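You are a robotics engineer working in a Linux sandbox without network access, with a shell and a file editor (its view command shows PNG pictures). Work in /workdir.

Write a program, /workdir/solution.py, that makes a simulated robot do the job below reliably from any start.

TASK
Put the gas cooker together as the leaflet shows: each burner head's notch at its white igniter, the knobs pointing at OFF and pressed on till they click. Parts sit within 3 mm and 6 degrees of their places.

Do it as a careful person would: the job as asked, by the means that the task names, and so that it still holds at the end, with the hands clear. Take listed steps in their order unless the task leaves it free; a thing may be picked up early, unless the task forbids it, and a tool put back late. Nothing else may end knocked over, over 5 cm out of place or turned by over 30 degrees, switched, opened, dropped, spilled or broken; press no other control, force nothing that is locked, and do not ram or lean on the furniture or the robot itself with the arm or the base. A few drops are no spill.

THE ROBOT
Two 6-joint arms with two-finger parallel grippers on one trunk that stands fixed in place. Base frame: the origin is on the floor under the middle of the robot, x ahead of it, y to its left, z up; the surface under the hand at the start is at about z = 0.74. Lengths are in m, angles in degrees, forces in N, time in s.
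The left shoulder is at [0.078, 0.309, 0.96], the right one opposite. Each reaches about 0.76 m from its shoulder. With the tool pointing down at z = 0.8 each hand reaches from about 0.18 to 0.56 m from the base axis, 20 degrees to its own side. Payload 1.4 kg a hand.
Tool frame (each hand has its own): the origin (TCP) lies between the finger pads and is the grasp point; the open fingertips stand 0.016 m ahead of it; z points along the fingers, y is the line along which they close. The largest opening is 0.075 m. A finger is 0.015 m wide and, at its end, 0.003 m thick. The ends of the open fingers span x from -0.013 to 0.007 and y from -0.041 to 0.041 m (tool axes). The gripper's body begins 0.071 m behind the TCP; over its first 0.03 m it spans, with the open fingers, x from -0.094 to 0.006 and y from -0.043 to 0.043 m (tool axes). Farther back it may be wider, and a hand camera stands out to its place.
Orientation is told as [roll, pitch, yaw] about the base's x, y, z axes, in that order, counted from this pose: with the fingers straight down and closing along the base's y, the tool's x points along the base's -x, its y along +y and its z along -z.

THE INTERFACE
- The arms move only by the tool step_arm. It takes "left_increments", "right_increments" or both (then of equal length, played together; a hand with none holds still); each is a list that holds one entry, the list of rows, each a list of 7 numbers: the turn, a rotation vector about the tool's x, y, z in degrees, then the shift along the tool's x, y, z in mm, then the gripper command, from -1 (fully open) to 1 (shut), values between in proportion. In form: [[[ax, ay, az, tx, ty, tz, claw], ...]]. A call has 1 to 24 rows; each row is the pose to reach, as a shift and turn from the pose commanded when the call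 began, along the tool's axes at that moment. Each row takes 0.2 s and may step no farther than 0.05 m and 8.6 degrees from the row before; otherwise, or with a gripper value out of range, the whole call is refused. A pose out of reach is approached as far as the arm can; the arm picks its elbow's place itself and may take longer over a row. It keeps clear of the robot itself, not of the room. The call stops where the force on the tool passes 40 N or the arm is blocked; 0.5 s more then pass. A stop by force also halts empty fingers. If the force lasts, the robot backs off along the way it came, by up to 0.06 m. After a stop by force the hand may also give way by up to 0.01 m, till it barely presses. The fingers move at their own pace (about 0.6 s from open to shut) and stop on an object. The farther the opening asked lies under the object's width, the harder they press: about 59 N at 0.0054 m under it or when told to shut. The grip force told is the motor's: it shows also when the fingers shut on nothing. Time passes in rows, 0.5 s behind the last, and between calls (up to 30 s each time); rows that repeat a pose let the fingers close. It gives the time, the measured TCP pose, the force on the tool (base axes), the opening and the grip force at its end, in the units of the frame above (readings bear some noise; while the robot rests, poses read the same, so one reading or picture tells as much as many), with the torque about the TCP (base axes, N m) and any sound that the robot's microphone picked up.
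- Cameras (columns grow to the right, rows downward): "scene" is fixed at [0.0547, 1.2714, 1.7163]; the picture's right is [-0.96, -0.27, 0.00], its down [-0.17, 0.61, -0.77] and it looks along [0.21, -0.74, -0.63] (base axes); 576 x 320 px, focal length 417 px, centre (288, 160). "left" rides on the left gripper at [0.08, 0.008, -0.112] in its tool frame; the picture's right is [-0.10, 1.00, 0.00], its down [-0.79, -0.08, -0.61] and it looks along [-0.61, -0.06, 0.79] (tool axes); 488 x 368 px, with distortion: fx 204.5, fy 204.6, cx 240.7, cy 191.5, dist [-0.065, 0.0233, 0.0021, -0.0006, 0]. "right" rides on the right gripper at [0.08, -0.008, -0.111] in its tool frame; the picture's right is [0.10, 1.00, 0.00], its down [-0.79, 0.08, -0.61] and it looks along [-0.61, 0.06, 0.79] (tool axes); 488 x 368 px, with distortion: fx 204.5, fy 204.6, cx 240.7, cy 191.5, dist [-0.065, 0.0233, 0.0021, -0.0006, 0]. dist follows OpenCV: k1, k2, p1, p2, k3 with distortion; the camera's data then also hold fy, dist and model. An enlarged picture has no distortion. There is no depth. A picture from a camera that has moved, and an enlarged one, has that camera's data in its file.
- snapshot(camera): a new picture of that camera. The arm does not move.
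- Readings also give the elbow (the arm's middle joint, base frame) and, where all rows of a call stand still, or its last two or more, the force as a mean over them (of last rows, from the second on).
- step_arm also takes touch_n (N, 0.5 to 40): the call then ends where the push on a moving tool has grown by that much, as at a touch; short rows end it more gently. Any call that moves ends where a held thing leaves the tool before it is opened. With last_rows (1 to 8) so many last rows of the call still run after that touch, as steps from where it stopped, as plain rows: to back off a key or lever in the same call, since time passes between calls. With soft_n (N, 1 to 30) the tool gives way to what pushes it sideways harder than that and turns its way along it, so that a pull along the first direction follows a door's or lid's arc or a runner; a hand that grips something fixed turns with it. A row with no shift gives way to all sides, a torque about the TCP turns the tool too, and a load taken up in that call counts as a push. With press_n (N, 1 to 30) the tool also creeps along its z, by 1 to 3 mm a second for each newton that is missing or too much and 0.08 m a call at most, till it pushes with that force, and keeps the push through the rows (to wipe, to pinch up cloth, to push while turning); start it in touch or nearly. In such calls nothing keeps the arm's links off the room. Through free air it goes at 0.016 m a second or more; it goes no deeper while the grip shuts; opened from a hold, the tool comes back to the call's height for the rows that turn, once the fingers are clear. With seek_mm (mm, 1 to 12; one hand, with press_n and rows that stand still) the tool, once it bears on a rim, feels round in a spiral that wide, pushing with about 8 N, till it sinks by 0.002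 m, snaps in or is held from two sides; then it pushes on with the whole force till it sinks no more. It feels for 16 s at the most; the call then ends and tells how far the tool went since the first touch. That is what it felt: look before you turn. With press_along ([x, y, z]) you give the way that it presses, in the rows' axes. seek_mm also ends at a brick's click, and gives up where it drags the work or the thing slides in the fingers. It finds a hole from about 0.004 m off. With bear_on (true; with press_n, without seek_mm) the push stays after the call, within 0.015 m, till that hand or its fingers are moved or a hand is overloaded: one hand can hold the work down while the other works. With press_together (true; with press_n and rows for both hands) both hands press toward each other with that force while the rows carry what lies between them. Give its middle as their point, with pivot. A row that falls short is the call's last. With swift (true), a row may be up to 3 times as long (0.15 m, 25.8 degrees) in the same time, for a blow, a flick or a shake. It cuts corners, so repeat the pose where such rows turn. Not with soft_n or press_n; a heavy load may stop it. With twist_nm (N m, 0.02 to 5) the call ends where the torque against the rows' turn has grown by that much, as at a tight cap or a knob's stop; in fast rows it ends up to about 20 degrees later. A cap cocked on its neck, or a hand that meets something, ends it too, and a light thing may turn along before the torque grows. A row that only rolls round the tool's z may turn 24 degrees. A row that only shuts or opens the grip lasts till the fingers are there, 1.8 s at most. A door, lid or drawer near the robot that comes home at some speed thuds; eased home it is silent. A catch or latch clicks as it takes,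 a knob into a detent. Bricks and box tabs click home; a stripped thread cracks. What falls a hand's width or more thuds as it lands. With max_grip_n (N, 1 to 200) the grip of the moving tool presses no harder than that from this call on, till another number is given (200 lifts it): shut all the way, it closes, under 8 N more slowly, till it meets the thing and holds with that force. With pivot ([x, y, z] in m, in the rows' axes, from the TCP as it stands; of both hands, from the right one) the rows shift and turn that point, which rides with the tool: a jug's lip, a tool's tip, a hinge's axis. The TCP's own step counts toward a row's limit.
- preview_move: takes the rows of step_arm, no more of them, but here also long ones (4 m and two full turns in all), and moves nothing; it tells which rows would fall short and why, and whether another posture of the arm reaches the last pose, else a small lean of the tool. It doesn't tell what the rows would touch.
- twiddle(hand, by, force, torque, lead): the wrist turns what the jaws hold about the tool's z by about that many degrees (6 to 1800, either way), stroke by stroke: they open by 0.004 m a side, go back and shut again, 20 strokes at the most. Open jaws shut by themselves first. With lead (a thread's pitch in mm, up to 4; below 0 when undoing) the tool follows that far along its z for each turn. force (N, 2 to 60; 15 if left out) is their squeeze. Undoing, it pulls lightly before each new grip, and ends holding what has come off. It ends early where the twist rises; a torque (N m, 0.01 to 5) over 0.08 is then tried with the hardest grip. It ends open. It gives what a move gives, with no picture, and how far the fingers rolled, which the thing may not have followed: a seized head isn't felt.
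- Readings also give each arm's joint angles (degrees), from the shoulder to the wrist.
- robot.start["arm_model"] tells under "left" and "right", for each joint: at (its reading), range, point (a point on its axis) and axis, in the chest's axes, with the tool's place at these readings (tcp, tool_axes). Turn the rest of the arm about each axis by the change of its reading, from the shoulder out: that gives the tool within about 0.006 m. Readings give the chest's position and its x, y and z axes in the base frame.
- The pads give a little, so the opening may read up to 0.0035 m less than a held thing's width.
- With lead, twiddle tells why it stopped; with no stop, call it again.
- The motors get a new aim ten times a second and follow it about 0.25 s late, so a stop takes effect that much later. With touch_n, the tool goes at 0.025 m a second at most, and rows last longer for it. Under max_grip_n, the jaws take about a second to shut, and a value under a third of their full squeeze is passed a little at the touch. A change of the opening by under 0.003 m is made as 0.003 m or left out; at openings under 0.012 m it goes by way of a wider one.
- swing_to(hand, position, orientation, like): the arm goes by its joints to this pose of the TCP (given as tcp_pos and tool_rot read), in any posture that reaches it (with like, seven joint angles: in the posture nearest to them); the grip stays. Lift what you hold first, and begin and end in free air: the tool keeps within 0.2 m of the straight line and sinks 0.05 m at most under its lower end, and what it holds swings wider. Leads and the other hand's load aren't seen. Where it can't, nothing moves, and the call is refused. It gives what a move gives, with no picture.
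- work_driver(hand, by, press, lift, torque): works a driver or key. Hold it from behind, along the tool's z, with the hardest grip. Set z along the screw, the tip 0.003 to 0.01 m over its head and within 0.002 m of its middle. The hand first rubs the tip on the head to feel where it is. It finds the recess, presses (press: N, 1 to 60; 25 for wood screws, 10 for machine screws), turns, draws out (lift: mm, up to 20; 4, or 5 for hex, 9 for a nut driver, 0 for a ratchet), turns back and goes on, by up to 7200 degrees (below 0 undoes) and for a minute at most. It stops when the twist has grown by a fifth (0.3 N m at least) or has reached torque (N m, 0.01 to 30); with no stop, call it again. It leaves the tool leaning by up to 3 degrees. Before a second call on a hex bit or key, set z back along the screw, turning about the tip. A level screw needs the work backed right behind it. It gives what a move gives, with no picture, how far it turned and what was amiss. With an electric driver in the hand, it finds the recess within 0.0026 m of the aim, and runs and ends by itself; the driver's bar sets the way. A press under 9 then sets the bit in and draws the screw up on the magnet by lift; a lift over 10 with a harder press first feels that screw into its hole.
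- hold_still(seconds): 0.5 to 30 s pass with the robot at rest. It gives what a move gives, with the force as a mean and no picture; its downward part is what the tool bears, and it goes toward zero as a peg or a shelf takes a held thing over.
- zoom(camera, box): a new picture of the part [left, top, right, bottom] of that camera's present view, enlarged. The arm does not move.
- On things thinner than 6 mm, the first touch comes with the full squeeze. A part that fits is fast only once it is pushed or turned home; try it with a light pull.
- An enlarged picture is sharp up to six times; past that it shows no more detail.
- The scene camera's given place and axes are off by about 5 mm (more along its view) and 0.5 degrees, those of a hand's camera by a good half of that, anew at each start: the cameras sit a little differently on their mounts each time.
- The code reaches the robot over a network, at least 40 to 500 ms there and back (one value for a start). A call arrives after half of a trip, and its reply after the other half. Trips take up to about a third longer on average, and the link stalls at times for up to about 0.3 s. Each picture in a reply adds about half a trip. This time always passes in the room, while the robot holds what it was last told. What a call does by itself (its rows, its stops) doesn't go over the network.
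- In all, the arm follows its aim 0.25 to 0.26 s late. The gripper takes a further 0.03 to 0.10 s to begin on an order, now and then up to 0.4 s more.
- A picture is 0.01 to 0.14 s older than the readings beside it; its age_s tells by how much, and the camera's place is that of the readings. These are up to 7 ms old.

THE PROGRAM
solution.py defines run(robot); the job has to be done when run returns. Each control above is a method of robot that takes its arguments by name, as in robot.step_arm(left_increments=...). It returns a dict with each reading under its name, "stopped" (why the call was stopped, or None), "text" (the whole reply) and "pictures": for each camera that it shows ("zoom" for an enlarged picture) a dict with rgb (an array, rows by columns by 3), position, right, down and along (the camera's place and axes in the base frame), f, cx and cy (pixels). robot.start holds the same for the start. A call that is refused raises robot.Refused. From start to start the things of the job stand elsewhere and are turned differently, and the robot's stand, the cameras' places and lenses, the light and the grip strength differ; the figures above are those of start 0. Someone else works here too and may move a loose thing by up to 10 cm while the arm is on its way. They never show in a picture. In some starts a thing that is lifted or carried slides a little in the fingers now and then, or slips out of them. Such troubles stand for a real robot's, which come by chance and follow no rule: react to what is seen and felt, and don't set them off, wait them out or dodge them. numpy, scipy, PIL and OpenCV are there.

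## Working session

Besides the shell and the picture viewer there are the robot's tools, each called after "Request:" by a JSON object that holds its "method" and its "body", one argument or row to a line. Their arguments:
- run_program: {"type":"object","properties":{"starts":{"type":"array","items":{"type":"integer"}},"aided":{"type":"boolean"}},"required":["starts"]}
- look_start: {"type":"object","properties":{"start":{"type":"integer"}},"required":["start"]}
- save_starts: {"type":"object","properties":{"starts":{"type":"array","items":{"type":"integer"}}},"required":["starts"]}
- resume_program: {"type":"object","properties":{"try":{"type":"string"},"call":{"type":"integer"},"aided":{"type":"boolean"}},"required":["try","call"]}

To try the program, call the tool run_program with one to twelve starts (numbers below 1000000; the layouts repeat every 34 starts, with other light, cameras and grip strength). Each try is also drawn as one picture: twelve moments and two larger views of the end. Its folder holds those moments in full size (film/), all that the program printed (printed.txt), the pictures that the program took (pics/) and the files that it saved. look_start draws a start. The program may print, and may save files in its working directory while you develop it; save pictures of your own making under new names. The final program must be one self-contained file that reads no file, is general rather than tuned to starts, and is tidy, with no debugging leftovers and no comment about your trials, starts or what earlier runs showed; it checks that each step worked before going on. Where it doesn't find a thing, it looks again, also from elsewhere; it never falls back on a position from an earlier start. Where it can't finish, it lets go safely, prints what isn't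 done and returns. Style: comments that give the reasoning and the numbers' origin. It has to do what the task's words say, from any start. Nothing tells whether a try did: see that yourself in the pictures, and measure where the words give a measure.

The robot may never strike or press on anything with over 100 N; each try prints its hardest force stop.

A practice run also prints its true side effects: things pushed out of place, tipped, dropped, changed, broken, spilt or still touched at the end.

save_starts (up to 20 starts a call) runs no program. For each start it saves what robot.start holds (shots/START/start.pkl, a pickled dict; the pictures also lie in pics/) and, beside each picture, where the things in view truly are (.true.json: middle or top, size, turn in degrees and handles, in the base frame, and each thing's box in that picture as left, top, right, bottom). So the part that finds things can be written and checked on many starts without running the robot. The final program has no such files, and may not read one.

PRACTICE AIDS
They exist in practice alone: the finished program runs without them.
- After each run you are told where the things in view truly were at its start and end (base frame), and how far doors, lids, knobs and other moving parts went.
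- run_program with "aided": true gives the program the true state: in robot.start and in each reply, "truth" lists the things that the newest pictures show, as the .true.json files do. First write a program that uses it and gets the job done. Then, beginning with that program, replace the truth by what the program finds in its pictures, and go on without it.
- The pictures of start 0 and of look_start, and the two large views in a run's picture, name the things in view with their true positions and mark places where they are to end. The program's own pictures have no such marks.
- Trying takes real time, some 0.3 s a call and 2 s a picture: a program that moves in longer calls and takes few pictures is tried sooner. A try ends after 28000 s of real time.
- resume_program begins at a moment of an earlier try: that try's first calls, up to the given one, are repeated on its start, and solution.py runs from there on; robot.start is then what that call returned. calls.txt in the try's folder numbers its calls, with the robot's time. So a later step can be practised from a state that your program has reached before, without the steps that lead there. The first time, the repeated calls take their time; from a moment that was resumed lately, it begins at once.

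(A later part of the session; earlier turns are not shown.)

```bash
cd /workdir && cat src/c_vision.py src/d_arm.py
```

```text
# ---------------------------------------------------------------- fitting shapes to pictures

def read_image(image, where):
    where = where.astype(np.float32)
    return cv2.remap(image, where[..., 0], where[..., 1], cv2.INTER_LINEAR, borderMode=cv2.BORDER_REPLICATE)


class View:
    """One picture.  Poses given to it are in its camera's frame."""

    def __init__(self, picture):
        self.image = cv2.GaussianBlur(picture["rgb"].astype(np.float32), (0, 0), 0.8)
        self.size = np.array(self.image.shape[1::-1])
        self.focal = np.array([picture["f"], picture.get("fy", picture["f"])], np.float32)
        self.dist = picture.get("dist")
        # An enlarged picture counts from the corner of its first pixel, a plain one from the middle.
        self.centre = np.array([picture["cx"], picture["cy"]], np.float32) - (0.5 if self.dist is None else 0)
        left, _, right = np.linalg.svd(np.c_[picture["right"], picture["down"], picture["along"]])
        self.told = pose(left @ right, picture["position"])
        grain = self.image - cv2.GaussianBlur(self.image, (0, 0), 1.5)
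        self.noise = max(0.25, 1.5 * float(np.median(np.abs(grain[::2, ::2]))))
        self.fresh = np.ones(self.image.shape[:2], np.float32)  # 0 where an edge is accounted for
        self.ridges, self.maps = None, {}

    def project(self, points):
        depth = np.maximum(points[..., 2], 1e-3)
        x, y = points[..., 0] / depth, points[..., 1] / depth
        if self.dist is not None:
            k1, k2, p1, p2, _ = self.dist
            r2 = x * x + y * y
            k = 1 + r2 * (k1 + k2 * r2)
            x, y = x * k + 2 * p1 * x * y + p2 * (r2 + 2 * x * x), y * k + p1 * (r2 + 2 * y * y) + 2 * p2 * x * y
        return np.stack([x, y], -1) * self.focal + self.centre

    def inside(self, pixels, margin=3):
        return np.all((pixels > margin) & (pixels < self.size - 1 - margin), axis=-1)

    def across(self, rows, T):
        """For edge rows at pose T: camera points, pixels, picture normals, and foreshortening."""
        points = carried(T, rows[:, :3])
        pixels = self.project(points)
        along = self.project(points + 1e-4 * rows[:, 3:6] @ T[:3, :3].T) - pixels
        length = np.linalg.norm(along, axis=1) + 1e-12
        normals = np.column_stack([-along[:, 1], along[:, 0]]) / length[:, None]
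        return points, pixels, normals, length * 1e4 * points[:, 2] / self.focal[0]

    def outline(self, members, T, blockers=(), spacing=4):
        """The edge rows of a group of (shape, pose in the group) that should show, the group at T.

        Blockers are (shape, pose, margin); the margin covers the doubt about where they are."""
        groups = []
        for shape, place in members:
            eye = inverse(T @ place)[:3, 3]
            rows = shape.sample(eye, spacing * np.linalg.norm(eye) / self.focal[0])
            rows[:, :3], rows[:, 3:6] = carried(place, rows[:, :3]), rows[:, 3:6] @ place[:3, :3].T
            groups.append(rows)
        rows = np.vstack(groups)
        points, pixels, _, shown = self.across(rows, T)
        rows[:, 6] *= np.minimum(shown, 1)
        keep = (shown > 0.2) & self.inside(pixels) & (points[:, 2] > 0.02)
        rows, points = rows[keep], points[keep]
        for shape, place, margin in [(s, T @ p, -0.2 * MM) for s, p in members] + list(blockers):
            back = inverse(place)
            keep = ~shape.hides(carried(back, points), back[:3, 3], margin)
            rows, points = rows[keep], points[keep]
        return rows

    def edges(self, pixels, normals, reach):
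        """The offset and strength (0 to 1) of the likeliest edge along each normal.

        Only sharp steps that run along the expected edge count, which leaves out shadows and grain."""
        half = math.ceil(reach) + 4
        steps = np.arange(-half, half + 1.0)
        line = pixels[:, None] + steps[None, :, None] * normals[:, None]
        along = np.column_stack([normals[:, 1], -normals[:, 0]])[:, None]
        a, b, c = (read_image(self.image, line + o * along) for o in (-1.5, 0, 1.5))
        mean = (a + b + c) / 3
        slope = np.sqrt(((mean[:, 2:] - mean[:, :-2]) ** 2).mean(2)) / 2
        askew = np.sqrt(((a - c) ** 2).mean(2))[:, 4:-4] / 3
        peak, before, after = slope[:, 3:-3], slope[:, 2:-4], slope[:, 4:-2]
        ridge = peak - np.minimum.reduce([slope[:, :-6], slope[:, 1:-5], slope[:, 5:-1], slope[:, 6:]])
        good = (peak >= before) & (peak > after) & (ridge > 1.5 * self.noise) & (askew < 0.6 * peak)
        strength = good * ridge / (np.abs(ridge) + 5 * self.noise) * read_image(self.fresh, line[:, 4:-4])
        offset = steps[4:-4] + np.clip(0.5 * (before - after) / np.minimum(before - 2 * peak + after, -1e-6), -0.5, 0.5)
        best = np.arange(len(pixels)), np.argmax(strength * np.exp(-2 * (offset / reach) ** 2), 1)
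        return offset[best], strength[best]

    def strike(self, members, T):
        """Let the edges that lie within a millimetre of a known group's outline count no more."""
        points, pixels, normals, _ = self.across(self.outline(members, T, spacing=1.5), T)
        offset, strength = self.edges(pixels, normals, max(2, MM * self.focal[0] / points[:, 2].mean()))
        for x, y in (pixels + offset[:, None] * normals)[strength > 0.1]:
            cv2.circle(self.fresh, (round(x), round(y)), 2, 0, -1)
        self.ridges, self.maps = None, {}

    def edge_maps(self, slack):
        """For 12 directions, how well an edge within `slack` pixels agrees, less the clutter there."""
        if self.ridges is None:
            gx, gy = (cv2.Sobel(self.image, cv2.CV_32F, *order) / 8 for order in ((1, 0), (0, 1)))
            a, b = (gx * gx - gy * gy).mean(2), (2 * gx * gy).mean(2)
            angle = 0.5 * np.arctan2(cv2.GaussianBlur(b, (0, 0), 1), cv2.GaussianBlur(a, (0, 0), 1))
            slope = np.hypot(a, b) ** 0.5
            pixels = np.stack(np.meshgrid(*map(np.arange, self.size)), -1).astype(np.float32)
            normals = np.stack([np.cos(angle), np.sin(angle)], -1)
            beside = [read_image(slope, pixels + o * normals) for o in (-1, 1, -2, 2, -3, 3)]
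            ridge = slope - np.minimum.reduce(beside[2:])
            good = (slope >= beside[0]) & (slope >= beside[1]) & (ridge > 2 * self.noise)
            strength = good * ridge / (np.abs(ridge) + 8 * self.noise) * self.fresh
            self.ridges = [strength * np.maximum(np.cos(2 * angle - k * math.pi / 6), 0) ** 4 for k in range(12)]
        if slack not in self.maps:
            disc = cv2.getStructuringElement(cv2.MORPH_ELLIPSE, (2 * round(0.7 * slack) + 1,) * 2)
            maps = np.array([cv2.GaussianBlur(cv2.dilate(r, disc), (0, 0), 0.45 * slack) for r in self.ridges])
            maps -= 0.7 * maps.mean(0)
            maps[:, [0, -1]] = maps[:, :, [0, -1]] = 0
            self.maps[slack] = maps
        return self.maps[slack]

    def scores(self, rows, T, shifts, slack, all_round=False):
        """How well the edge rows agree with the picture, at T moved by each shift of its own frame.

        `all_round` gives the worst of four directions' scores, so that a lone straight edge counts for nothing."""
        if len(rows) < 4:
            return np.zeros(len(shifts))
        points, _, normals, _ = self.across(rows, T)
        angle = np.arctan2(normals[:, 1], normals[:, 0])
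        direction = np.round(angle * 12 / math.pi).astype(int) % 12
        weights = rows[:, 6:7] * (np.cos(angle[:, None] - np.arange(4) * 45 * DEG) ** 4 if all_round else 1)
        maps, result = self.edge_maps(slack), []
        for part in np.array_split(shifts @ T[:3, :3].T, 1 + len(shifts) * len(rows) // 100000):
            pixels = self.project(points.astype(np.float32) + part[:, None].astype(np.float32))
            pixels = np.clip(np.rint(pixels), 0, self.size - 1).astype(int)
            result.append((maps[direction, pixels[..., 1], pixels[..., 0]] @ weights / weights.sum(0)).min(1))
        return np.concatenate(result)

    def equations(self, rows, T, reach):
        """How the pose moves each edge point across its edge, how far it should, with what weight, and which way."""
        points, pixels, normals, _ = self.across(rows, T)
        offset, strength = self.edges(pixels, normals, reach)
        rate = np.column_stack([((self.project(points + 1e-5 * axis) - pixels) * normals).sum(1) * 1e5
                                for axis in T[:3, :3].T])
        return np.hstack([rate, np.cross(rows[:, :3], rate)]), offset, strength, rows[:, 6], normals


class Sighting:
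    """A fitted pose with its covariance.

    quality, keyed: the shares of the outline, and of its key edges, that lie on edges of the picture;
    length, key_length: how much of each is in sight;
    weakest: the least share among edges of one direction, which is near 0 where just a line was matched."""

    def __init__(self, place, covariance=None, quality=0.0, keyed=0.0, length=0.0, key_length=0.0, weakest=0.0):
        self.place, self.covariance, self.quality, self.keyed = place, covariance, quality, keyed
        self.length, self.key_length, self.weakest = length, key_length, weakest

    @property
    def key_missed(self):
        """The key edges should show, but do not."""
        return self.key_length > 6 and self.keyed < 0.3


def fit(views, members, start, prior, doubt, blockers=(), reaches=(8, 6, 4, 3, 2, 2)):
    """Pull a group's outline onto the edges of pictures taken from one spot.

    `doubt` holds the standard deviations of `prior` along and about the group's own axes."""
    T, stiffness = start, np.diag(np.asarray(doubt, float) ** -2)
    for i, reach in enumerate(reaches):
        if i % 3 == 0:
            outlines = [view.outline(members, T, blockers) for view in views]
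        if sum(map(len, outlines)) < 12:
            return Sighting(T)
        found = [view.equations(rows, T, reach) for view, rows in zip(views, outlines) if len(rows)]
        rate, offset, strength, weight, normals = (np.concatenate(column) for column in zip(*found))
        step, home = np.zeros(6), between(T, prior)
        for power in (1, 2, 2, 2):                      # points far from their edge count less and less
            miss = (offset - rate @ step) / max(0.5, reach / 4)
            w = weight * strength / (1 + miss ** 2) ** power / max(1, reach / 2) ** 2
            normal = rate.T @ (rate * w[:, None]) + stiffness
            step = np.linalg.solve(normal, rate.T @ (w * offset) + stiffness @ home)
        T = T @ from_vector(step)
    on_edge = np.minimum(2 * strength, 1) * np.exp(-0.5 * ((offset - rate @ step) / 0.8) ** 2)
    key = weight * (np.vstack(outlines)[:, 7] == 1)
    facing = weight * np.cos(np.arctan2(*normals.T) - np.arange(0, 180, 30)[:, None] * DEG) ** 8
    return Sighting(T, np.linalg.inv(normal), weight @ on_edge / weight.sum(), key @ on_edge / (key.sum() + 3),
                    weight.sum(), key.sum(), (facing @ on_edge / (facing.sum(1) + 3)).min())


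def search(views, members, prior, doubt, blockers=(), reach=0.008, yaws=(0.0,), tries=2):
    """Scan the first view for the group within `reach` of the prior, then fit the best matches."""
    view = views[0]
    pixel = np.linalg.norm(prior[:3, 3]) / view.focal[0]
    slack = int(np.clip(reach / pixel / 10, 3, 8))
    shifts = grid(reach, slack * pixel)
    if abs(view.told[2, :3] @ prior[:3, 2]) < 0.9:      # what lies on its side is still sought on the level
        shifts = shifts @ view.told[:3, :3] @ prior[:3, :3]
    starts = []
    for yaw in yaws:
        T = prior @ flat(0, 0, 0, yaw)
        scores = view.scores(view.outline(members, T, blockers, 8), T, shifts, slack)
        for _ in range(tries):
            best = np.argmax(scores)
            starts.append((scores[best], T @ pose(position=shifts[best])))
            scores[np.linalg.norm(shifts - shifts[best], axis=1) < 2.5 * slack * pixel] = -1
    starts.sort(key=lambda start: -start[0])
    reaches = (2 * slack, 1.6 * slack, 1.3 * slack, 8, 6, 4, 3, 2, 2)
    best = Sighting(prior)
    for _, T in starts[:tries]:
        seen = fit(views, members, T, T, doubt, blockers, sorted(reaches, reverse=True))
        best = max(best, seen, key=lambda s: s.quality)
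        if best.quality > 0.7:
            break
    return best


def find_turn(view, shape, T, period):
    """The pose turned about its own axis to where the key edges agree best with the picture."""
    eye = inverse(T)[:3, 3]
    rows = shape.sample(eye, 4 * np.linalg.norm(eye) / view.focal[0])
    rows = rows[rows[:, 7] > 0]
    poses = [T @ flat(0, 0, 0, yaw) for yaw in np.arange(-period / 2, period / 2, 2 * DEG)]
    return max(poses, key=lambda P: view.scores(rows, P, np.zeros((1, 3)), 4)[0])


def locate(view, kind, prior, doubt, blockers, reach, trust=1.0, tries=13):
    """Find a part within `reach` of the prior; a poor match is tried anew from other heights and tilts.

    Quite another turn than the prior's is taken only if its key edges agree better by `trust` (0 to 1)."""
    best = Sighting(prior)
    nudges = [np.zeros(6)] + [k * s * doubt[i] * np.eye(6)[i] for k in (1.5, 3) for i in (2, 3, 4) for s in (1, -1)]
    for nudge in nudges[:tries]:
        seen = search([view], kind.members, prior @ from_vector(nudge), doubt, blockers, reach)
        if kind.folds and seen.keyed + 3 * trust < 1:
            T = find_turn(view, kind.shape, seen.place, 2 * math.pi / kind.folds)
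            turned = fit([view], kind.members, T, T, doubt, blockers)
            if turned.keyed > max(seen.keyed, trust) + trust:
                seen = turned
        best = max(best, seen, key=lambda s: s.quality)
        if best.quality > 0.6:
            break
    return best


# ---------------------------------------------------------------- the arms

# The chain of robot.start["arm_model"]: azimuth, shoulder, elbow, wrist pitch, yaw and roll.
UPPER, FORE, BEND = 0.264, math.hypot(0.06, 0.245), math.atan2(0.06, 0.245)
WRIST, TOOL = 0.0741, np.array([0.044, 0, 0.1663])
LOW = np.array([-110, -84, 22, -86, -86, -116]) * DEG   # the joints' ranges, less about 2 degrees
HIGH = np.array([110, 114, 170, 86, 86, 116]) * DEG
FRICTION = np.array([0.17, 0.8, 0.55, 0.45, 0.55, 0.4]) * DEG   # how far each joint trails its command
YIELD = np.array([0, 0.7, 0.62, 3.4, 3.4, 3.4]) * DEG   # how far it gives way per N m, from its force readings
PLAY = 0.14 * DEG                                       # the azimuth's gear play, to each side
OPEN = 0.075
FLIP = np.diag([-1.0, 1, -1])                           # the tool's axes at roll = pitch = yaw = 0


def forward(q):
    """The tool's pose, from the foot of the arm."""
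    a, b, c = q[1], q[1] + q[2], q[1] + q[2] + q[3]
    out = 0.02 + UPPER * math.sin(a) + FORE * math.sin(b - BEND) + WRIST * math.sin(c)
    up = UPPER * math.cos(a) + FORE * math.cos(b - BEND) + WRIST * math.cos(c)
    R = turn_z(q[0]) @ turn_y(c) @ turn_x(q[4]) @ turn_z(q[5])
    return pose(R, np.array([out * math.cos(q[0]), out * math.sin(q[0]), up]) + R @ TOOL)


def backward(T):
    """The joint angles for a tool pose, elbow up; None if the arm is too short."""
    x, y, z = T[:3, 3] - T[:3, :3] @ TOOL
    azimuth = math.atan2(y, x)
    R = turn_z(-azimuth) @ T[:3, :3]
    pitch = math.atan2(R[0, 2], R[2, 2]) % (2 * math.pi)
    out, up = math.hypot(x, y) - 0.02 - WRIST * math.sin(pitch), z - WRIST * math.cos(pitch)
    cosine = (out * out + up * up - UPPER ** 2 - FORE ** 2) / (2 * UPPER * FORE)
    if abs(cosine) > 1:
        return None
    bend = math.acos(cosine)
    shoulder = math.atan2(out, up) - math.atan2(FORE * math.sin(bend), UPPER + FORE * cosine)
    return np.array([azimuth, shoulder, bend + BEND, pitch - shoulder - bend - BEND,
                     -math.asin(max(-1.0, min(1.0, R[1, 2]))), math.atan2(R[1, 0], R[1, 1])])


class Arm:
    """One arm with its camera.  `q` are the joints as read; `tool` is where the hand really is."""

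    def __init__(self, robot, name, error):
        self.robot, self.name = robot, name
        self.foot = np.array([0.06, 0.3 if name == "left" else -0.3, 0.96])
        self.error = error                              # six joint offsets and a shift of the foot
        # Beyond the load's sag, a joint's command less its reading is friction times its direction plus a rest.
        self.lag = np.column_stack([FRICTION, 0 * FRICTION])
        self.lag_doubt = np.array([np.diag([0.3 * f, 0.3 * f]) ** 2 for f in FRICTION])
        self.q, self.play, self.opening = None, 0.0, OPEN
        self.latched = False                            # whether a snap was heard, and no pop since
        self.note(robot.start)
        self.aim = None                                 # the joints last commanded, where known
        self.lens = View(robot.start["pictures"][name])
        self.mount = inverse(self.tool) @ self.lens.told    # the camera in the tool's frame
        self.load = None                                # the part in the fingers
        self.shunned = []                               # tool poses at which the present part has gone wrong

    def note(self, reply):
        j, side = np.array(reply[self.name + "_joint angles"]) * DEG, np.sign(-self.foot[1])
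        q = np.array([side * j[0], j[1], j[3], j[4], side * (j[5] - 90 * DEG), side * j[6]])
        if self.q is not None:                          # the arm trails the motor by the play
            self.play = np.clip(self.play - (q[0] - self.q[0]), -PLAY, PLAY)
        self.q, self.width, self.reply = q, reply[self.name + "_width"], reply
        for sound in re.findall("snap|click|pop", "".join(re.findall("heard:.*", reply.get("text", "")))):
            self.latched = sound != "pop"

    def tool_at(self, q, play=0.0):
        q = q + self.error[:6]
        q[0] += play
        return shifted(forward(q), self.foot + self.error[6:])

    @property
    def tool(self):
        return self.tool_at(self.q, self.play)

    @property
    def eye(self):
        return self.tool @ self.mount

    def joints(self, T, margin=0.0):
        """The readings that put the tool at T; None if out of reach."""
        q = backward(shifted(T, -self.foot - self.error[6:]))
        if q is not None:
            q -= self.error[:6]
            if (q > LOW + margin).all() and (q < HIGH - margin).all():
                return q
        return None

    def line(self, start, end):
        """Joint angles along the straight way between two tool poses."""
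        way = between(start, end)
        count = 1 + int(np.linalg.norm(way[:3]) / 0.015)
        if self.joints(end) is None:
            raise Trouble("out of reach")
        return [self.joints_near(start @ from_vector(way * k / count)) for k in range(1, count + 1)]

    def joints_near(self, T):
        """Joints for T; where that is out of reach, for a pose that leans out more and lies nearer."""
        out = (T[:3, 3] - self.foot) * (1, 1, 0)
        out /= np.linalg.norm(out)
        for k in range(25):
            q = self.joints(pose(turn(np.cross(out, UP) * k * 2 * DEG) @ T[:3, :3], T[:3, 3] - k * 2 * MM * out))
            if q is not None:
                return q
        raise Trouble("out of reach")

    def load_to(self, place):
        """The tool's pose that brings the load to `place`; at the end of the reach it may tilt by 3 degrees."""
        across = np.cross(place[:3, 3] - self.foot, UP)
        for tilt in np.arange(0, 3.1, 0.5) * DEG:
            T = pose(turn(tilt * across / np.linalg.norm(across)) @ place[:3, :3], place[:3, 3]) @ inverse(self.load.held)
            if self.joints(T) is not None:
                return T
        raise Trouble("out of reach")

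    def order(self, control, **arguments):
        """Call a control that moves the arm; it has to run to its end."""
        self.aim = None
        try:
            self.note(control(**arguments))
        except self.robot.Refused as refusal:
            raise Trouble(f"a move was refused: {refusal}") from None
        if self.reply["stopped"] or "out of reach" in self.reply["text"]:
            raise Trouble(f"a move ended early: {self.reply['stopped'] or 'out of reach'}")

    def swing(self, q):
        """An absolute move; it also makes the commanded pose known again."""
        T = shifted(forward(q), self.foot)
        R = T[:3, :3] @ FLIP
        angles = math.atan2(R[2, 1], R[2, 2]), -math.asin(R[2, 0]), math.atan2(R[1, 0], R[0, 0])
        self.order(self.robot.swing_to, hand=self.name, position=T[:3, 3].tolist(),
                   orientation=[a / DEG for a in angles], like=list(self.reply[self.name + "_joint angles"]))
        self.aim = q

    def rows(self, start, poses):
        """The argument of step_arm that leads from one commanded pose through others."""
        ways, claw = [between(start, T) for T in poses], 1 - 2 * self.opening / OPEN
        return {self.name + "_increments": [[[*(w[3:] / DEG).tolist(), *(w[:3] / MM).tolist(), claw] for w in ways]]}

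    def commanded(self):
        if self.aim is None:
            self.swing(self.q)
        return forward(self.aim)

    def may_go(self, *poses):
        """Ask the robot whether it would let the tool go through these poses."""
        start, postures = self.commanded(), [self.joints(T) for T in poses]
        if any(q is None for q in postures):
            return False
        return "short" not in self.robot.preview_move(**self.rows(start, map(forward, postures)))["text"]

    def send(self, aims, **options):
        """Command joint angles, one set a row."""
        poses = [self.commanded()]
        for q in aims:                                  # split what exceeds a row's 50 mm and 8.6 degrees
            last = poses[-1]
            way = between(last, forward(q))
            count = 1 + int(max(np.linalg.norm(way[:3]) / 0.048, np.linalg.norm(way[3:]) / (8.3 * DEG)))
            poses += [last @ from_vector(way * k / count) for k in range(1, count + 1)]
        for first in range(1, len(poses), 24):
            self.order(self.robot.step_arm, **self.rows(poses[first - 1], poses[first:first + 24]), **options)
        self.aim = aims[-1]

    def sag(self, q, push=0.0):
        """How far each joint has to be commanded ahead to bear the load, or to push it down (N)."""
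        if self.load is None:
            return np.zeros(6)
        here, *nudged = ((forward(q + nudge) @ self.load.held)[2, 3] for nudge in 1e-4 * np.eye(7, 6, -1))
        return YIELD * (self.load.kind.weight - push) * (np.array(nudged) - here) / 1e-4

    def follow(self, path, speed=0.15, free=True, push=0.0):
        """Move through joint angles, each joint commanded ahead by its friction, its sag and its play.

        In `free` air the arm has to arrive, and its lag there refines the friction figures."""
        self.commanded()
        here = self.q + [self.play, 0, 0, 0, 0, 0]
        path = np.array([here, *path])
        ways = [between(forward(a), forward(b)) for a, b in zip(path, path[1:])]
        # Turning the hand by a radian counts like 0.25 m of travel.
        ends = np.cumsum([0] + [max(np.linalg.norm(w[:3]), 0.25 * np.linalg.norm(w[3:]), 1e-6) for w in ways])
        count = math.ceil(ends[-1] / (0.2 * speed))
        if count > 2:                                   # start and stop at half speed
            marks = np.r_[0, np.arange(0.5, count), count] / count
        else:
            marks = np.arange(count + 1) / count
        steps = np.column_stack([np.interp(marks * ends[-1], ends, column) for column in path.T])
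        moves = np.diff(steps, axis=0)
        moving = np.abs(moves).sum(0) > 0.05 * DEG      # less is below what a joint can do
        aims = steps[1:] + np.sign(moves) * moving * self.lag[:, 0] + self.lag[:, 1]
        aims += [self.sag(q, push) for q in steps[1:]]
        aims[:, 0] += np.sign(moves[:, 0]) * PLAY if moving[0] else -self.play
        self.send(aims)
        self.lag_doubt[:, 1, 1] += ends[-1] * (0.5 * FRICTION) ** 2
        if free:
            lag = self.aim - self.q - self.sag(self.q)
            if np.abs(lag).max() > 4 * DEG:
                self.aim = None
                raise Trouble("the arm fell short")
            last = moves[-2:].sum(0)
            for j in np.flatnonzero((np.abs(last) > 0.5 * DEG) & (last * moves[-1] > 0)):
                rate, doubt = np.array([np.sign(last[j]), 1]), self.lag_doubt[j]
                gain = doubt @ rate / (rate @ doubt @ rate + (0.25 * DEG) ** 2)
                self.lag[j] += gain * (lag[j] - rate @ self.lag[j])
                doubt -= np.outer(gain, rate @ doubt)

    def hold(self, part):
        """Note a new load, or None; the joints' sag changes with it."""
        self.load, self.latched = part, self.latched and part is None
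        self.lag[:, 1] = 0
        self.lag_doubt[:, 0, 1] = self.lag_doubt[:, 1, 0] = 0
        self.lag_doubt[:, 1, 1] = (FRICTION * (0.4 if part else 0.3)) ** 2

    def move(self, *poses, speed=0.08, free=True):
        """Go in straight lines through the tool poses."""
        self.follow([q for a, b in zip((self.tool, *poses), poses) for q in self.line(a, b)], speed, free)

    def rub(self, middle, radius):
        """Slide the load round a tool pose and back to it, pressed just hard enough to drop into a hole."""
        angles = np.linspace(0, 4 * math.pi, 25)
        shifts = [turn_z(a) @ (radius * math.sin(a / 4) ** 0.5, 0, 0) for a in angles[:-1]] + [0]
        self.follow([self.joints_near(shifted(middle, shift)) for shift in shifts], 0.01, False, push=1.2)

    def press(self, force, goal):
        """Push the load straight down with this force, follow it to a tool pose, and ease off there.

        Each joint is commanded ahead by just what it will yield, so the hand neither leans nor slides."""
        end = self.joints_near(goal)
        postures = np.vstack([[self.q] * 4, np.linspace(self.q, end, 4), [end] * 7])
        shares = np.r_[1:7, 6, 6, 6:-1:-1] / 6
        try:
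            self.send([np.clip(q + self.sag(q, force * share), LOW, HIGH) for q, share in zip(postures, shares)])
        except Trouble:                                 # the robot may take so long a lead for a blocked arm
            self.swing(end)

    def set_fingers(self, opening):
        """Open or shut on the spot."""
        self.commanded()
        self.opening = opening
        self.send([self.aim] * 2)

    def picture(self, points=None, margin=0.0):
        """A picture from the hand: all of it, or enlarged round world points."""
        box = None
        if points is not None:
            points = carried(inverse(self.eye), points)
            pixels, size = self.lens.project(points), self.lens.size
            pad = margin / np.linalg.norm(points, axis=1).min() * self.lens.focal[0]
            low, high = np.maximum(pixels.min(0) - pad, 0), np.minimum(pixels.max(0) + pad, size)
            half = size / 2 * max(1 / 6, *((high - low) / size))    # sharp up to six times
            middle = np.clip((low + high) / 2, half, size - half)
            if half[0] < 0.4 * size[0]:
                box = [*(middle - half).tolist(), *(middle + half).tolist()]
        reply = self.robot.zoom(camera=self.name, box=box) if box else self.robot.snapshot(camera=self.name)
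        return View(reply["pictures"]["zoom" if box else self.name])
```

```bash
cd /workdir && cat src/e_kinds.py src/f_world.py
```

```text
# ---------------------------------------------------------------- the parts

HEADINGS = 36                                           # grasps are tried every 10 degrees
ANY = range(HEADINGS)
TURNS = [flat(0, 0, 0, step * 2 * math.pi / HEADINGS) for step in ANY]
OFF_NOTCH = [k for k in ANY if 4 <= k % 18 <= 14]       # no finger within 40 degrees of a head's notch
ARMS = range(0, HEADINGS, HEADINGS // 4)                # along the arms of a pan support


class Grasp:
    """The tool's pose in the part's frame, and the way the fingers come off it.

    back: that way, in the part's frame; None for straight up in the room;
    span, opening: the fingers' width on the part and on the way to it;
    steps: the headings at which it can be used;
    swing: how the part moves, in its own frame, as the fingers shut on it."""

    def __init__(self, place, back, cost, span, opening, steps=ANY, swing=np.eye(4)):
        self.place, self.back, self.cost, self.steps, self.swing = place, back, cost, steps, swing
        self.span, self.opening = span, opening

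    def turned(self, step):
        Z = TURNS[step]
        return Grasp(Z @ self.place, Z[:3, :3] @ self.back, self.cost, self.span, self.opening,
                     swing=Z @ self.swing @ Z.T)

    def tool(self, part_place, off=0.0):
        return shifted(part_place @ self.place, off * (UP if self.back is None else part_place[:3, :3] @ self.back))


def pinch(lean):
    """The tool's pose with upright pads whose deepest point is at the origin."""
    R = hand_down(0, lean * DEG)
    pad = R @ (0.25 + 4.5 * np.clip(lean / 30, -1, 1), 0, 16)       # a little inside the fingertip's lower corner
    lowest = min((R @ (x, 0, z))[2] for x, z, _ in FINGER[:2])
    return pose(R, np.array([-pad[0], 0, -lowest]) * MM)


def side_grasps(depth, span, opening, steps=ANY, at=(0, 0), cost=0.0, leans=(-25, -12, 0, 12, 24, 34, 42, 48)):
    """The pads upright, the fingertips reaching down to `depth` (mm over the part's foot).

    Leaning about the closing line leaves the part level; leaning out adds to the arm's reach, and
    leaning in keeps the camera off the robot's platform."""
    return [Grasp(shifted(pinch(lean), np.array([*at, depth]) * MM), UP, cost + 0.3 * (lean / 30) ** 2,
                  span * MM, opening * MM, steps) for lean in leans]


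def wall_grasps(slope=41.5, radius=60.3, depth=7):
    """The tray's wall between the pads, the fingers sloping as it does."""
    grasps = []
    sloped = hand_down(0, slope * DEG)
    for roll in (-90, 90):
        for lean in (-12, 0, 12):
            R = sloped @ turn_z(roll * DEG) @ turn_y(-lean * DEG)
            tip = np.array([-radius, 0, depth + abs(lean) / 12]) * MM
            grasps.append(Grasp(pose(R, tip - R @ (0, 0, TIP[2])), -sloped[:, 2], abs(lean) / 60, 4 * MM, 13 * MM))
    return grasps


def bore_grasps():
    """For a flame ring where the wide open hand does not fit: one finger in its bore."""
    return [g for side in (-1, 1) for g in side_grasps(9.5, 18.5, 32, ANY, (0, side * 19.5), 2, (-8, 6, 20))]


def post_grasps():
    """For a pan support at the end of the reach: its nearest post, also askew, so that it swings round."""
    grasps = []
    for skew in (0, -13, 13, -26, 26, -37, 37):
        for g in side_grasps(45, 3, 22, ARMS, (-68, 0), 0.3 + abs(skew) / 20, (44, 50, 55, 60)):
            g.swing = flat(-73 * MM, 0, 0, skew * DEG) @ flat(73 * MM, 0, 0)
            grasps.append(g)
    return grasps


class Kind:
    """What holds for all parts of one sort; lengths are given in mm.

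    weight: in N, by how far the joints yield to it;
    folds: how many turns about its axis look alike, 0 for a round part;
    seated: the height of its foot over the top sheet when it is home, `yaw` its turn there;
    entry, hover: how far above that it begins to go on, and is clear of everything at its seat;
    rim: how high over its foot the fingers can span it, however it lies; 0 where it is too wide."""

    def __init__(self, name, shape, radius, height, weight, folds, seated, entry, hover, grasps,
                 rim=0, yaw=0, slack=1.4):
        self.name, self.shape, self.weight, self.folds, self.grasps = name, shape, weight, folds, grasps
        self.yaw = yaw * DEG
        self.radius, self.height, self.seated, self.entry, self.hover, self.rim, self.slack = (
            v * MM for v in (radius, height, seated, entry, hover, rim, slack))
        self.members = [(shape, np.eye(4))]
        self.turns = range(0, HEADINGS, HEADINGS // folds if folds else 1)
        ring = [turn_z(a) @ (self.radius, 0, 0) for a in np.arange(0, 360, 20) * DEG]
        self.points = np.array([p * k + z * UP for p in ring for k, z in ((1, 0), (0.5, 0), (1, self.height))])

    def way_off(self, grasp):
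        """How far back from the grasp the fingertips are 6 mm over the part's top."""
        if grasp.back is None:
            return self.radius + 12 * MM
        return (self.height + 6 * MM - carried(grasp.place, TIP)[2]) / grasp.back[2]

    def lying(self, R):
        """The part's pose when it lies over the origin, turned by R."""
        return pose(R, -np.r_[R[:2, 2] * self.height / 2, (self.points @ R[2]).min()])

    @cached_property
    def attitudes(self):
        """How it may lie after a fall, in steps that an outline's fit can bridge; the wide parts only lean."""
        step, most = (22.5 * DEG, math.pi) if self.rim else (10 * DEG, 50 * DEG)
        spins = (0, 60, 120) if self.shape.fillets else (0,)        # a handle looks different as it turns
        return [self.lying(turn_z(a) @ turn_y(tilt) @ turn_z(spin * DEG)) for tilt in np.arange(0, most + step / 2, step)
                for a in np.linspace(0, 2 * math.pi, max(1, round(2 * math.pi * math.sin(tilt) / step)), endpoint=False)
                for spin in spins]


TRAY = Kind("tray", tray_shape(), 68, 14, 1.0, 0, 0, 6, 45, wall_grasps())
LARGE_HEAD = Kind("large head", head_shape(29, 19.15, 5.27, 14.4), 29, 26, 1.7, 1, 7.7, 12.5, 38,
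                  side_grasps(13, 57, 70, OFF_NOTCH), rim=19.5)
SMALL_HEAD = Kind("small head", head_shape(23, 14.15, 4.2, 10.4), 23, 26, 0.85, 1, 7.7, 12.5, 38,
                  side_grasps(13, 45, 58, OFF_NOTCH), rim=19.5)
RING = Kind("flame ring", ring_shape(), 29, 15, 1.8, 0, 27.7, 6, 30,
            bore_grasps() + side_grasps(7.5, 57, 70), rim=10.5)
LARGE_CAP = Kind("large cap", cap_shape(29.5, 11.5), 29.5, 14, 1.3, 0, 36.7, 5, 30, side_grasps(6, 57.5, 70), rim=9)
SMALL_CAP = Kind("small cap", cap_shape(23.5, 12.5), 23.5, 14, 0.75, 0, 27.7, 5, 30, side_grasps(6, 45.5, 58), rim=9)
SUPPORT = Kind("pan support", support_shape(), 78, 59, 1.85, 4, 0, 14, 60,
               side_grasps(45, 3, 22, ARMS, (-54, 0)) + side_grasps(45, 3, 22, ARMS, (54, 0)) + post_grasps(), yaw=45)
KNOB = Kind("knob", knob_shape(), 18, 21, 0.2, 1, 3.5, 11, 35,
            side_grasps(10.5, 11, 25, (9, 27)) + side_grasps(3, 33.5, 48, cost=0.5), rim=4.5, slack=0.9)
KNOB.points = np.vstack([KNOB.points * (1, 1, 9 / 21), KNOB.points * (5.65 / 18, 16.5 / 18, 1)])  # skirt and handle

# The leaflet's steps in their order; within a step the order is free.
STEPS = ([(TRAY, LARGE), (TRAY, SMALL)], [(LARGE_HEAD, LARGE), (SMALL_HEAD, SMALL)], [(RING, LARGE)],
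         [(LARGE_CAP, LARGE), (SMALL_CAP, SMALL)], [(SUPPORT, LARGE), (SUPPORT, SMALL)],
         [(KNOB, SPINDLES[0]), (KNOB, SPINDLES[1])])
WANTED = [kind for step in STEPS for kind, _ in step]
KINDS = list(dict.fromkeys(WANTED))


class Part:
    def __init__(self, kind, place):
        self.kind = kind
        self.place = place                              # in the room, while it lies loose
        self.home = self.seat = None                    # in the cooker's frame, once it is on: as meant, as seen
        self.held = None                                # in the tool's frame, while it is carried
        self.grasp = None


# ---------------------------------------------------------------- what is where

COOKER = cooker_shape()
CORNERS = [(x * HALF_X * MM, y * HALF_Y * MM, 0) for x in (-1, 1) for y in (-1, 1)]


def fixed_shapes():
    """The table, and the robot's platform, mast and shoulders with the margin that the arms keep from them."""
    table, body = Shape(), Shape()
    table.box((-500, -1500, 0), (1500, 1500, TABLE / MM))
    body.box((-200, -444, 798), (163, 444, 868))
    body.box((-200, -80, 868), (60, 80, 1600))
    for y in (-300, 300):
        body.box((0, y - 50, 868), (130, y + 50, 1010))
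    return table, body


TABLE_TOP, BODY = fixed_shapes()
LEAFLET = Shape()                                       # room left for the leaflet that leans behind the cooker
LEAFLET.solid([(x, y, z) for y in (-290, 290) for x, z in ((160, -62), (450, -62), (290, 220), (450, 220))])


class World:
    """The things, and a Kalman filter for both arms' errors and the cooker's x, y and yaw."""

    def __init__(self, robot):
        self.state = np.zeros(21)
        arm_doubt = [*np.array([1, 2, 2.5, 3, 1, 1.5]) * DEG, 3 * MM, 3 * MM, 3 * MM]
        self.covariance = np.diag(np.array(2 * arm_doubt + [0, 0, 0]) ** 2)
        self.arms = Arm(robot, "left", self.state[:9]), Arm(robot, "right", self.state[9:18])
        self.cooker_known = False
        self.parts = []
        self.losses = []                                # the points where parts were lost, the latest last
        self.shaken = False                             # whether something may have hit the parts that are on
        self.ground = None                              # lines round the part of the table that is known to be there
        self.sides, self.walls = [0.0, 0.0], None
        for arm in self.arms:
            self.widen([arm.foot, *carried(arm.tool, hand_points(OPEN))])

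    def widen(self, points):
        """A wall may stand beside the table: the hands go at most 9 cm beyond what is known to be there."""
        y = np.array(points)[:, 1]
        self.sides = [min(self.sides[0], y.min() - 0.09), max(self.sides[1], y.max() + 0.09)]
        self.walls = Shape()
        for side, far in zip(self.sides, (-3000, 3000)):
            self.walls.box((-3000, side / MM, 0), (3000, far, 3000))

    @property
    def cooker(self):
        return flat(self.state[18], self.state[19], HOB, self.state[20])

    def put_cooker(self, T):
        """Start the cooker's place anew."""
        self.state[18:] = *T[:2, 3], yaw_of(T)
        self.covariance[18:], self.covariance[:, 18:] = 0, 0
        self.covariance[18:, 18:] = np.diag([0.1, 0.1, 0.3]) ** 2
        self.cooker_known = True
        self.widen(carried(T, CORNERS))

    def other(self, arm):
        return self.arms[arm is self.arms[0]]

    def parking(self, arm):
        """The tool's pose high up at the arm's own side, out of the other arm's way."""
        y = np.clip(math.copysign(0.4, arm.foot[1]), self.sides[0] + 0.1, self.sides[1] - 0.1)
        azimuth = math.asin((y - arm.foot[1]) / 0.25)
        return pose(hand_down(azimuth), (arm.foot[0] + 0.25 * math.cos(azimuth), y, HIGH_UP))

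    def nearest_arm(self, point):
        return min(self.arms, key=lambda arm: np.linalg.norm(point - arm.foot))

    def over_cooker(self, points, margin=0.0):
        return (np.abs(carried(inverse(self.cooker), points)[..., :2]) - margin < (HALF_X * MM, HALF_Y * MM)).all(-1)

    def loose(self):
        return [p for p in self.parts if p.seat is None and p.held is None]

    def where(self, part):
        return part.place if part.seat is None else self.cooker @ part.seat

    def lose(self, part):
        """Forget a part that is not where it was; it has to be looked for anew."""
        self.parts.remove(part)
        self.losses.append(carried(part.place, part.kind.height / 2 * UP))
        self.shaken |= self.over_cooker(self.losses[-1], part.kind.radius)

    def losses_at(self, point):
        return sum(np.linalg.norm((point - lost)[:2]) < 0.025 for lost in self.losses)

    def misleads(self, point):
        """Whether what looks like a fallen part there is more likely a drawing on the leaflet, or was no part before."""
        behind = LEAFLET.gaps(np.array([point - self.cooker[:3, 3]]))[0] < 0.01
        return bool(self.losses) and (self.losses_at(point) > 1 or (behind and np.linalg.norm(point - self.losses[-1]) > 0.15))

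    def over(self, part):
        """The parts that were put on the same burner after this one."""
        return [p for p in self.parts if p.seat is not None and KINDS.index(p.kind) > KINDS.index(part.kind)
                and np.linalg.norm((p.home - part.home)[:2, 3]) < 0.01]

    def unseat(self, part, found):
        """A part is not home but at `found` on the cooker, or gone.  It and all that is over it count as loose."""
        part.seat = part.seat if found is None else found
        for p in [part, *self.over(part)]:
            p.place, p.seat = self.where(p), None
        if found is None:
            self.lose(part)

    def note_ground(self):
        """Wherever things stand, and between them, there is table."""
        points = np.vstack([carried(self.cooker, CORNERS)] + [carried(p.place, p.kind.points) for p in self.parts])
        self.ground = ConvexHull(points[:, :2]).equations
        self.widen(points)

    def assembly(self, but=None):
        """The cooker with the parts that are on it."""
        return [(COOKER, np.eye(4))] + [(p.kind.shape, p.seat) for p in self.parts if p.seat is not None and p is not but]

    def things(self, but=()):
        found = [(p.kind.shape, self.where(p)) for p in self.parts if p.held is None and p not in but]
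        return found + [(COOKER, self.cooker)] * self.cooker_known

    def obstacles(self, but=()):
        found = self.things(but) + [(BODY, np.eye(4)), (self.walls, np.eye(4))]
        if self.cooker_known:
            found.append((LEAFLET, pose(position=self.cooker[:3, 3])))
        return [(shape, inverse(T)) for shape, T in found]

    def blockers(self, arm, things=()):
        """What may hide edges from this hand's camera."""
        back, tool = inverse(arm.eye), inverse(arm.mount)
        found = [(hand_shape(arm.width), tool, 1.5 * MM)] + [(shape, back @ T, 2 * MM) for shape, T in things]
        found.append((BODY, back, 0.0))
        if arm.load:
            found.append((arm.load.kind.shape, tool @ arm.load.held, 1.5 * MM))
        return found

    def learn(self, arm, seen, level=None):
        """Correct the arm's errors by a sighting of the cooker, or of a part that lies at `level`."""
        covariance = 4 * seen.covariance                # neighbouring edge points err alike
        if level is not None:
            covariance += np.diag([0.05, 0.05, 0, 0, 0, 0.5]) ** 2

        def miss():
            return between(arm.eye, (self.cooker if level is None else level) @ inverse(seen.place))

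        residual, rate = miss(), np.zeros((6, len(self.state)))
        for i in range(len(self.state)):
            self.state[i] += 1e-5
            rate[:, i] = (residual - miss()) * 1e5
            self.state[i] -= 1e-5
        R, p = seen.place[:3, :3], seen.place[:3, 3]
        spread = np.block([[R, np.cross(p, R.T).T], [0 * R, R]])
        # The joints' sag, which the filter leaves out, amounts to about 1 mm and 0.35 degrees.
        noise = spread @ covariance @ spread.T + np.diag([MM] * 3 + [0.35 * DEG] * 3) ** 2
        total = rate @ self.covariance @ rate.T + noise
        if residual @ np.linalg.solve(total, residual) > 50:
            return False
        gain = self.covariance @ rate.T @ np.linalg.inv(total)
        self.state += gain @ residual
        self.covariance -= gain @ rate @ self.covariance
        return True

    def doubt(self, arm):
        """How far the camera's direction may still be off."""
        first = 9 * self.arms.index(arm)
        pitch = self.covariance[first + 1:first + 4, first + 1:first + 4].sum()
        return math.sqrt(pitch + self.covariance[first + 4, first + 4] + (0.5 * DEG) ** 2)


def clearance(points, obstacles):
    """The least distance of each set of points (the last two axes) from the obstacles."""
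    every = points.reshape(-1, 3)
    gaps = np.full(len(every), 1.0)
    for shape, back in obstacles:
        gaps = np.minimum(gaps, shape.gaps(carried(back, every)))
    return gaps.reshape(points.shape[:-1]).min(-1)
```

```bash
cd /workdir && cat src/g_plan.py
```

```text
# ---------------------------------------------------------------- choosing hand, grasp and way

class Plan:
    """Take the part with this arm and grasp to `seat` on the cooker, to `spot` on the table, or else set it right."""

    def __init__(self, cost, arm=None, grasp=None, seat=None, spot=None):
        self.cost, self.arm, self.grasp, self.seat, self.spot = cost, arm, grasp, seat, spot


def strain(q):
    """What a posture costs: little in mid range, about 1 where a joint nears its end."""
    _, _, elbow, pitch, yaw, roll = q / DEG
    return (max(0, (52 - elbow) / 14) ** 2 + 0.5 * max(0, (abs(pitch) - 72) / 12) ** 2
            + (yaw / 70) ** 2 + 0.5 * (roll / 100) ** 4)


def reach_costs(world, arm, part, options, rise=0.0):
    """What it costs to bring the hand to the part, for each (grasp, pose of the part) at one place.

    The cost is infinite where the arm does not reach, the hand does not fit, or it cannot `rise` from there."""
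    costs, ways = np.full(len(options), np.inf), {}
    for i, (grasp, place) in enumerate(options):
        way = grasp.tool(place), grasp.tool(place, 0.03)
        postures = [arm.joints(way[0], 2 * DEG)]
        if postures[0] is not None:
            postures += [arm.joints(T, 2 * DEG) for T in (way[1], raised(way[0], rise))]
        if all(q is not None for q in postures):
            ways[i] = way
            costs[i] = grasp.cost + max(map(strain, postures)) + sum(
                3 for T in arm.shunned if (np.abs(between(T, way[0])) < [0.02] * 3 + [13 * DEG] * 3).all())
    if not ways:
        return costs
    body = carried(place, part.kind.points)
    middle, tools = body.mean(0), np.array(list(ways.values()))
    # Where the part itself lies in the room left for the leaflet, the leaflet is not on that side.
    near = [(shape, back) for shape, back in world.obstacles(but=[part])
            if (0.03 if shape is LEAFLET else -1) < shape.gaps(carried(back, [middle]))[0] < 0.3]
    hand = hand_points(grasp.opening)
    points = np.einsum("nwij,pj->nwpi", tools[..., :3, :3], hand) + tools[..., None, :3, 3]
    over_table = (points[..., 2] - TABLE + 0.012 * (hand[:, 2] > -0.02)).min((1, 2))
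    points[..., 2] = np.maximum(points[..., 2], body[:, 2].min() + 0.012)   # tips may brush what it lies on
    gaps = np.minimum(clearance(points, near).min(1), over_table)
    extra = np.where(gaps < 0, np.inf, 2 * np.maximum(0, 1.5 - gaps / (8 * MM)) ** 2 + 5 * (gaps < 2.5 * MM))
    eyes = (tools @ arm.mount[:, 3]).mean(1)[:, None, :3]
    sight = clearance(middle + (eyes - middle) * np.linspace(0.3, 1, 20)[:, None], near)
    extra += 1.5 * np.clip(1 - sight / 0.015, 0, 1.5) ** 2          # something may hide the part from the camera
    parked = np.linalg.norm(tools[:, 0, :2, 3] - world.parking(world.other(arm))[:2, 3], axis=1)
    costs[list(ways)] += extra + np.maximum(0, (0.27 - parked) / 0.07) ** 2
    return costs


def grasp_costs(world, arm, part, place, turns=(0,), rise=0.0, taking=False):
    """The cost of each heading and grasp of the part at `place`."""
    costs = np.full((HEADINGS, len(part.kind.grasps)), np.inf)
    if np.linalg.norm(place[:3, 3] - arm.foot) < 0.85:
        for v, grasp in enumerate(part.kind.grasps):
            steps = list({(k + t) % HEADINGS for k in grasp.steps for t in turns})
            swing = grasp.swing if taking else np.eye(4)
            costs[steps, v] = reach_costs(world, arm, part, [(grasp, place @ TURNS[k] @ swing) for k in steps], rise)
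    return costs


def free_spots(world, part, mover, fitters):
    """Some free places on the table that lie well for an arm that has the part and one that can put it on."""
    spots = grid(0.7, 0.02) + (0.4, 0.15, TABLE)
    spots = spots[(spots[:, :2] @ world.ground[:, :2].T + world.ground[:, 2]).max(1) < -part.kind.radius]
    room = np.full(len(spots), 0.05)
    for shape, back in world.obstacles(but=[part]):
        if shape is not BODY:
            room = np.minimum(room, shape.gaps(carried(back, spots + 8 * MM * UP)) - part.kind.radius)
    for other in world.parts:
        if other is not part and other.seat is None:
            distance = np.linalg.norm(spots - other.place[:3, 3], axis=1)
            room = np.minimum(room, distance - other.kind.radius - part.kind.radius)

    def stretch(arms):                                  # an arm works best 0.3 to 0.42 m from its foot
        return np.min([np.maximum(0, np.abs(np.linalg.norm((spots - a.foot)[:, :2], axis=1) - 0.36) - 0.06)
                       for a in arms], axis=0)

    score = (stretch([mover]) + stretch(fitters) + 2 * np.maximum(0, 0.28 - spots[:, 0]) - 2 * room
             + 0.1 * np.linalg.norm(spots - part.place[:3, 3], axis=1))
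    score[room < 12 * MM] = np.inf
    chosen = []
    while len(chosen) < 6 and np.isfinite(score.min()):
        chosen.append(spots[np.argmin(score)])
        score[np.linalg.norm(spots - chosen[-1], axis=1) < 0.05] = np.inf
    return chosen


def landing(world, arm, part, grasp, spots):
    """Cost and pose of the part when it is set down on one of the spots, as upright as the hand can turn it."""
    kind, best = part.kind, (np.inf, None)
    for tilt in sorted(np.arange(-96, 97, 6), key=abs) if kind.rim else [0]:
        lying = kind.lying(turn(tilt * DEG * grasp.place[:3, 1]))
        cost = abs(tilt) / 12 + 2 * (tilt != 0)
        if cost < best[0] and tilt_of(lying @ grasp.place) > 115 * DEG:
            for spot in spots:
                places = [pose(position=spot) @ Z @ lying for Z in TURNS]
                costs = cost + reach_costs(world, arm, part, [(grasp, place) for place in places])
                best = min(best, (costs.min(), places[np.argmin(costs)]), key=lambda option: option[0])
    return best


def righting_plan(world, part):
    """Span a tumbled part across its level diameter, so that leaning the hand the other way turns it back.

    The table lets the hand lean by about 100 degrees in all; what lies upside down may need two goes."""
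    kind, place = part.kind, part.place
    middle = carried(place, kind.rim * UP)
    depth = min(6 * MM, middle[2] - carried(place, kind.points)[:, 2].min() - 2.5 * MM)
    span, opening = kind.grasps[-1].span, min(OPEN, kind.grasps[-1].opening + 6 * MM)
    best = Plan(np.inf)
    for arm in world.arms:
        spots = free_spots(world, part, arm, [arm])[:3]
        for lean in range(-42, 55, 8):
            for side in (-1, 1):                        # the camera on one side of the part's axis or the other
                grasps = []
                for Z in TURNS:
                    T = inverse(place) @ shifted(Z @ pinch(lean), middle - depth * UP)
                    if abs(T[2, 1]) < math.sin(11 * DEG) and side * Z[:3, 0] @ place[:3, 2] >= 0:
                        grasps.append(Grasp(T, None, 0.3 * (lean / 30) ** 2 + 30 * T[2, 1] ** 2, span, opening))
                costs = reach_costs(world, arm, part, [(grasp, place) for grasp in grasps])
                if costs.min(initial=np.inf) < best.cost:
                    grasp = grasps[np.argmin(costs)]
                    cost = costs.min() + landing(world, arm, part, grasp, spots)[0] - grasp.cost
                    best = min(best, Plan(cost, arm, grasp), key=lambda plan: plan.cost)
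    return best


def clearing_plan(world, part):
    """Take a part that lies on the cooker, or leans on something, to a free place on the table."""
    best = Plan(np.inf)
    for arm in world.arms:
        spots = free_spots(world, part, arm, [arm])[:3]
        costs = grasp_costs(world, arm, part, part.place, taking=True)
        for v, step in enumerate(costs.argmin(0)):
            if costs[step, v] < best.cost:
                grasp = part.kind.grasps[v].turned(step)
                cost = costs[step, v] + landing(world, arm, part, grasp, spots)[0] - grasp.cost
                best = min(best, Plan(cost, arm, grasp), key=lambda plan: plan.cost)
    return best


def make_plan(world, part, seat):
    """The cheapest way to bring the part to its seat, if need be by way of the table."""
    kind = part.kind
    if kind.rim and tilt_of(part.place) > 10 * DEG:
        return righting_plan(world, part)
    if seat is None:
        return clearing_plan(world, part)
    take, give, best = {}, {}, Plan(np.inf)
    for arm in world.arms:
        take[arm] = grasp_costs(world, arm, part, part.place, taking=True)
        costs = grasp_costs(world, arm, part, world.cooker @ seat, kind.turns, kind.entry + 0.01)
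        give[arm] = np.array([np.roll(costs, -t, 0) for t in kind.turns])
        total = take[arm] + give[arm]
        t, step, v = np.unravel_index(np.argmin(total), total.shape)
        if total[t, step, v] < best.cost:
            best = Plan(total[t, step, v], arm, kind.grasps[v].turned(step), seat=seat @ TURNS[kind.turns[t]])
    detour = 2.0                                        # what putting it down on the way costs
    least_give = min(costs.min() for costs in give.values())
    fitters = [arm for arm in world.arms if give[arm].min() < least_give + 0.5]
    for arm in sorted(world.arms, key=lambda a: take[a].min()):
        if take[arm].min() + detour + least_give >= best.cost:
            break
        for spot in free_spots(world, part, arm, fitters):
            there = {a: grasp_costs(world, a, part, pose(position=spot), ANY) for a in {arm, *fitters}}
            for yaw in ANY:
                onward = min((np.roll(there[a], -yaw, 0) + give[a]).min() for a in fitters)
                total = take[arm] + np.roll(there[arm], -yaw, 0) + onward + detour
                step, v = np.unravel_index(np.argmin(total), total.shape)
                if total[step, v] < best.cost:
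                    best = Plan(total[step, v], arm, kind.grasps[v].turned(step), spot=flat(*spot) @ TURNS[yaw])
    return best


def find_way(world, arm, goal):
    """Joint angles from here to the goal: up, across as low as is safe, and down."""
    start = arm.tool
    end, points, safe = arm.joints_near(goal), hand_points(max(arm.width, arm.opening)), 18 * MM
    if arm.load:                                        # a wide part droops more, and may tip in the fingers
        points = np.vstack([points, carried(arm.load.held, arm.load.kind.points)])
        safe += 0.28 * arm.load.kind.radius

    def gap(postures, obstacle):
        return clearance(np.array([carried(arm.tool_at(q), points) for q in postures]), [obstacle]).min()

    def climb(T, height):
        return [arm.joints_near(raised(T, z)) for z in np.arange(height - T[2, 3], 1e-4, -0.02)[::-1]]

    # The room left for walls and leaflet is generous: a way may go as far into it as its ends do.
    obstacles = world.obstacles() + [(TABLE_TOP, np.eye(4))]
    allowed = [max(0, safe - gap([arm.q, end], o)) if o[0] in (world.walls, LEAFLET) else 0 for o in obstacles]
    ways = []
    for height in np.arange(min(start[2, 3], goal[2, 3]), 1.05, 0.015):
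        try:
            up, down = [arm.q] + climb(start, height), climb(goal, height)[::-1] + [end]
        except Trouble:                                 # the arm cannot rise any higher here
            break
        count = 2 + int(np.abs(down[0] - up[-1]).max() / (2.5 * DEG))
        across = list(np.linspace(up[-1], down[0], count))
        ways.append((min(gap(across, o) + a for o, a in zip(obstacles, allowed)), up[1:] + across[1:] + down[1:]))
        if ways[-1][0] > safe - MM:
            break
    least, way = max(ways, key=lambda w: w[0], default=(0, None))
    if least < 3 * MM:
        raise Trouble("no clear way")
    return way


def rest(world, arm):
    T = world.parking(arm)
    if np.linalg.norm(arm.tool[:3, 3] - T[:3, 3]) > 0.04:
        arm.follow(find_way(world, arm, T), 0.25)


def travel(world, arm, goal):
    rest(world, world.other(arm))
    arm.follow(find_way(world, arm, goal), 0.15 if arm.load else 0.25)
```

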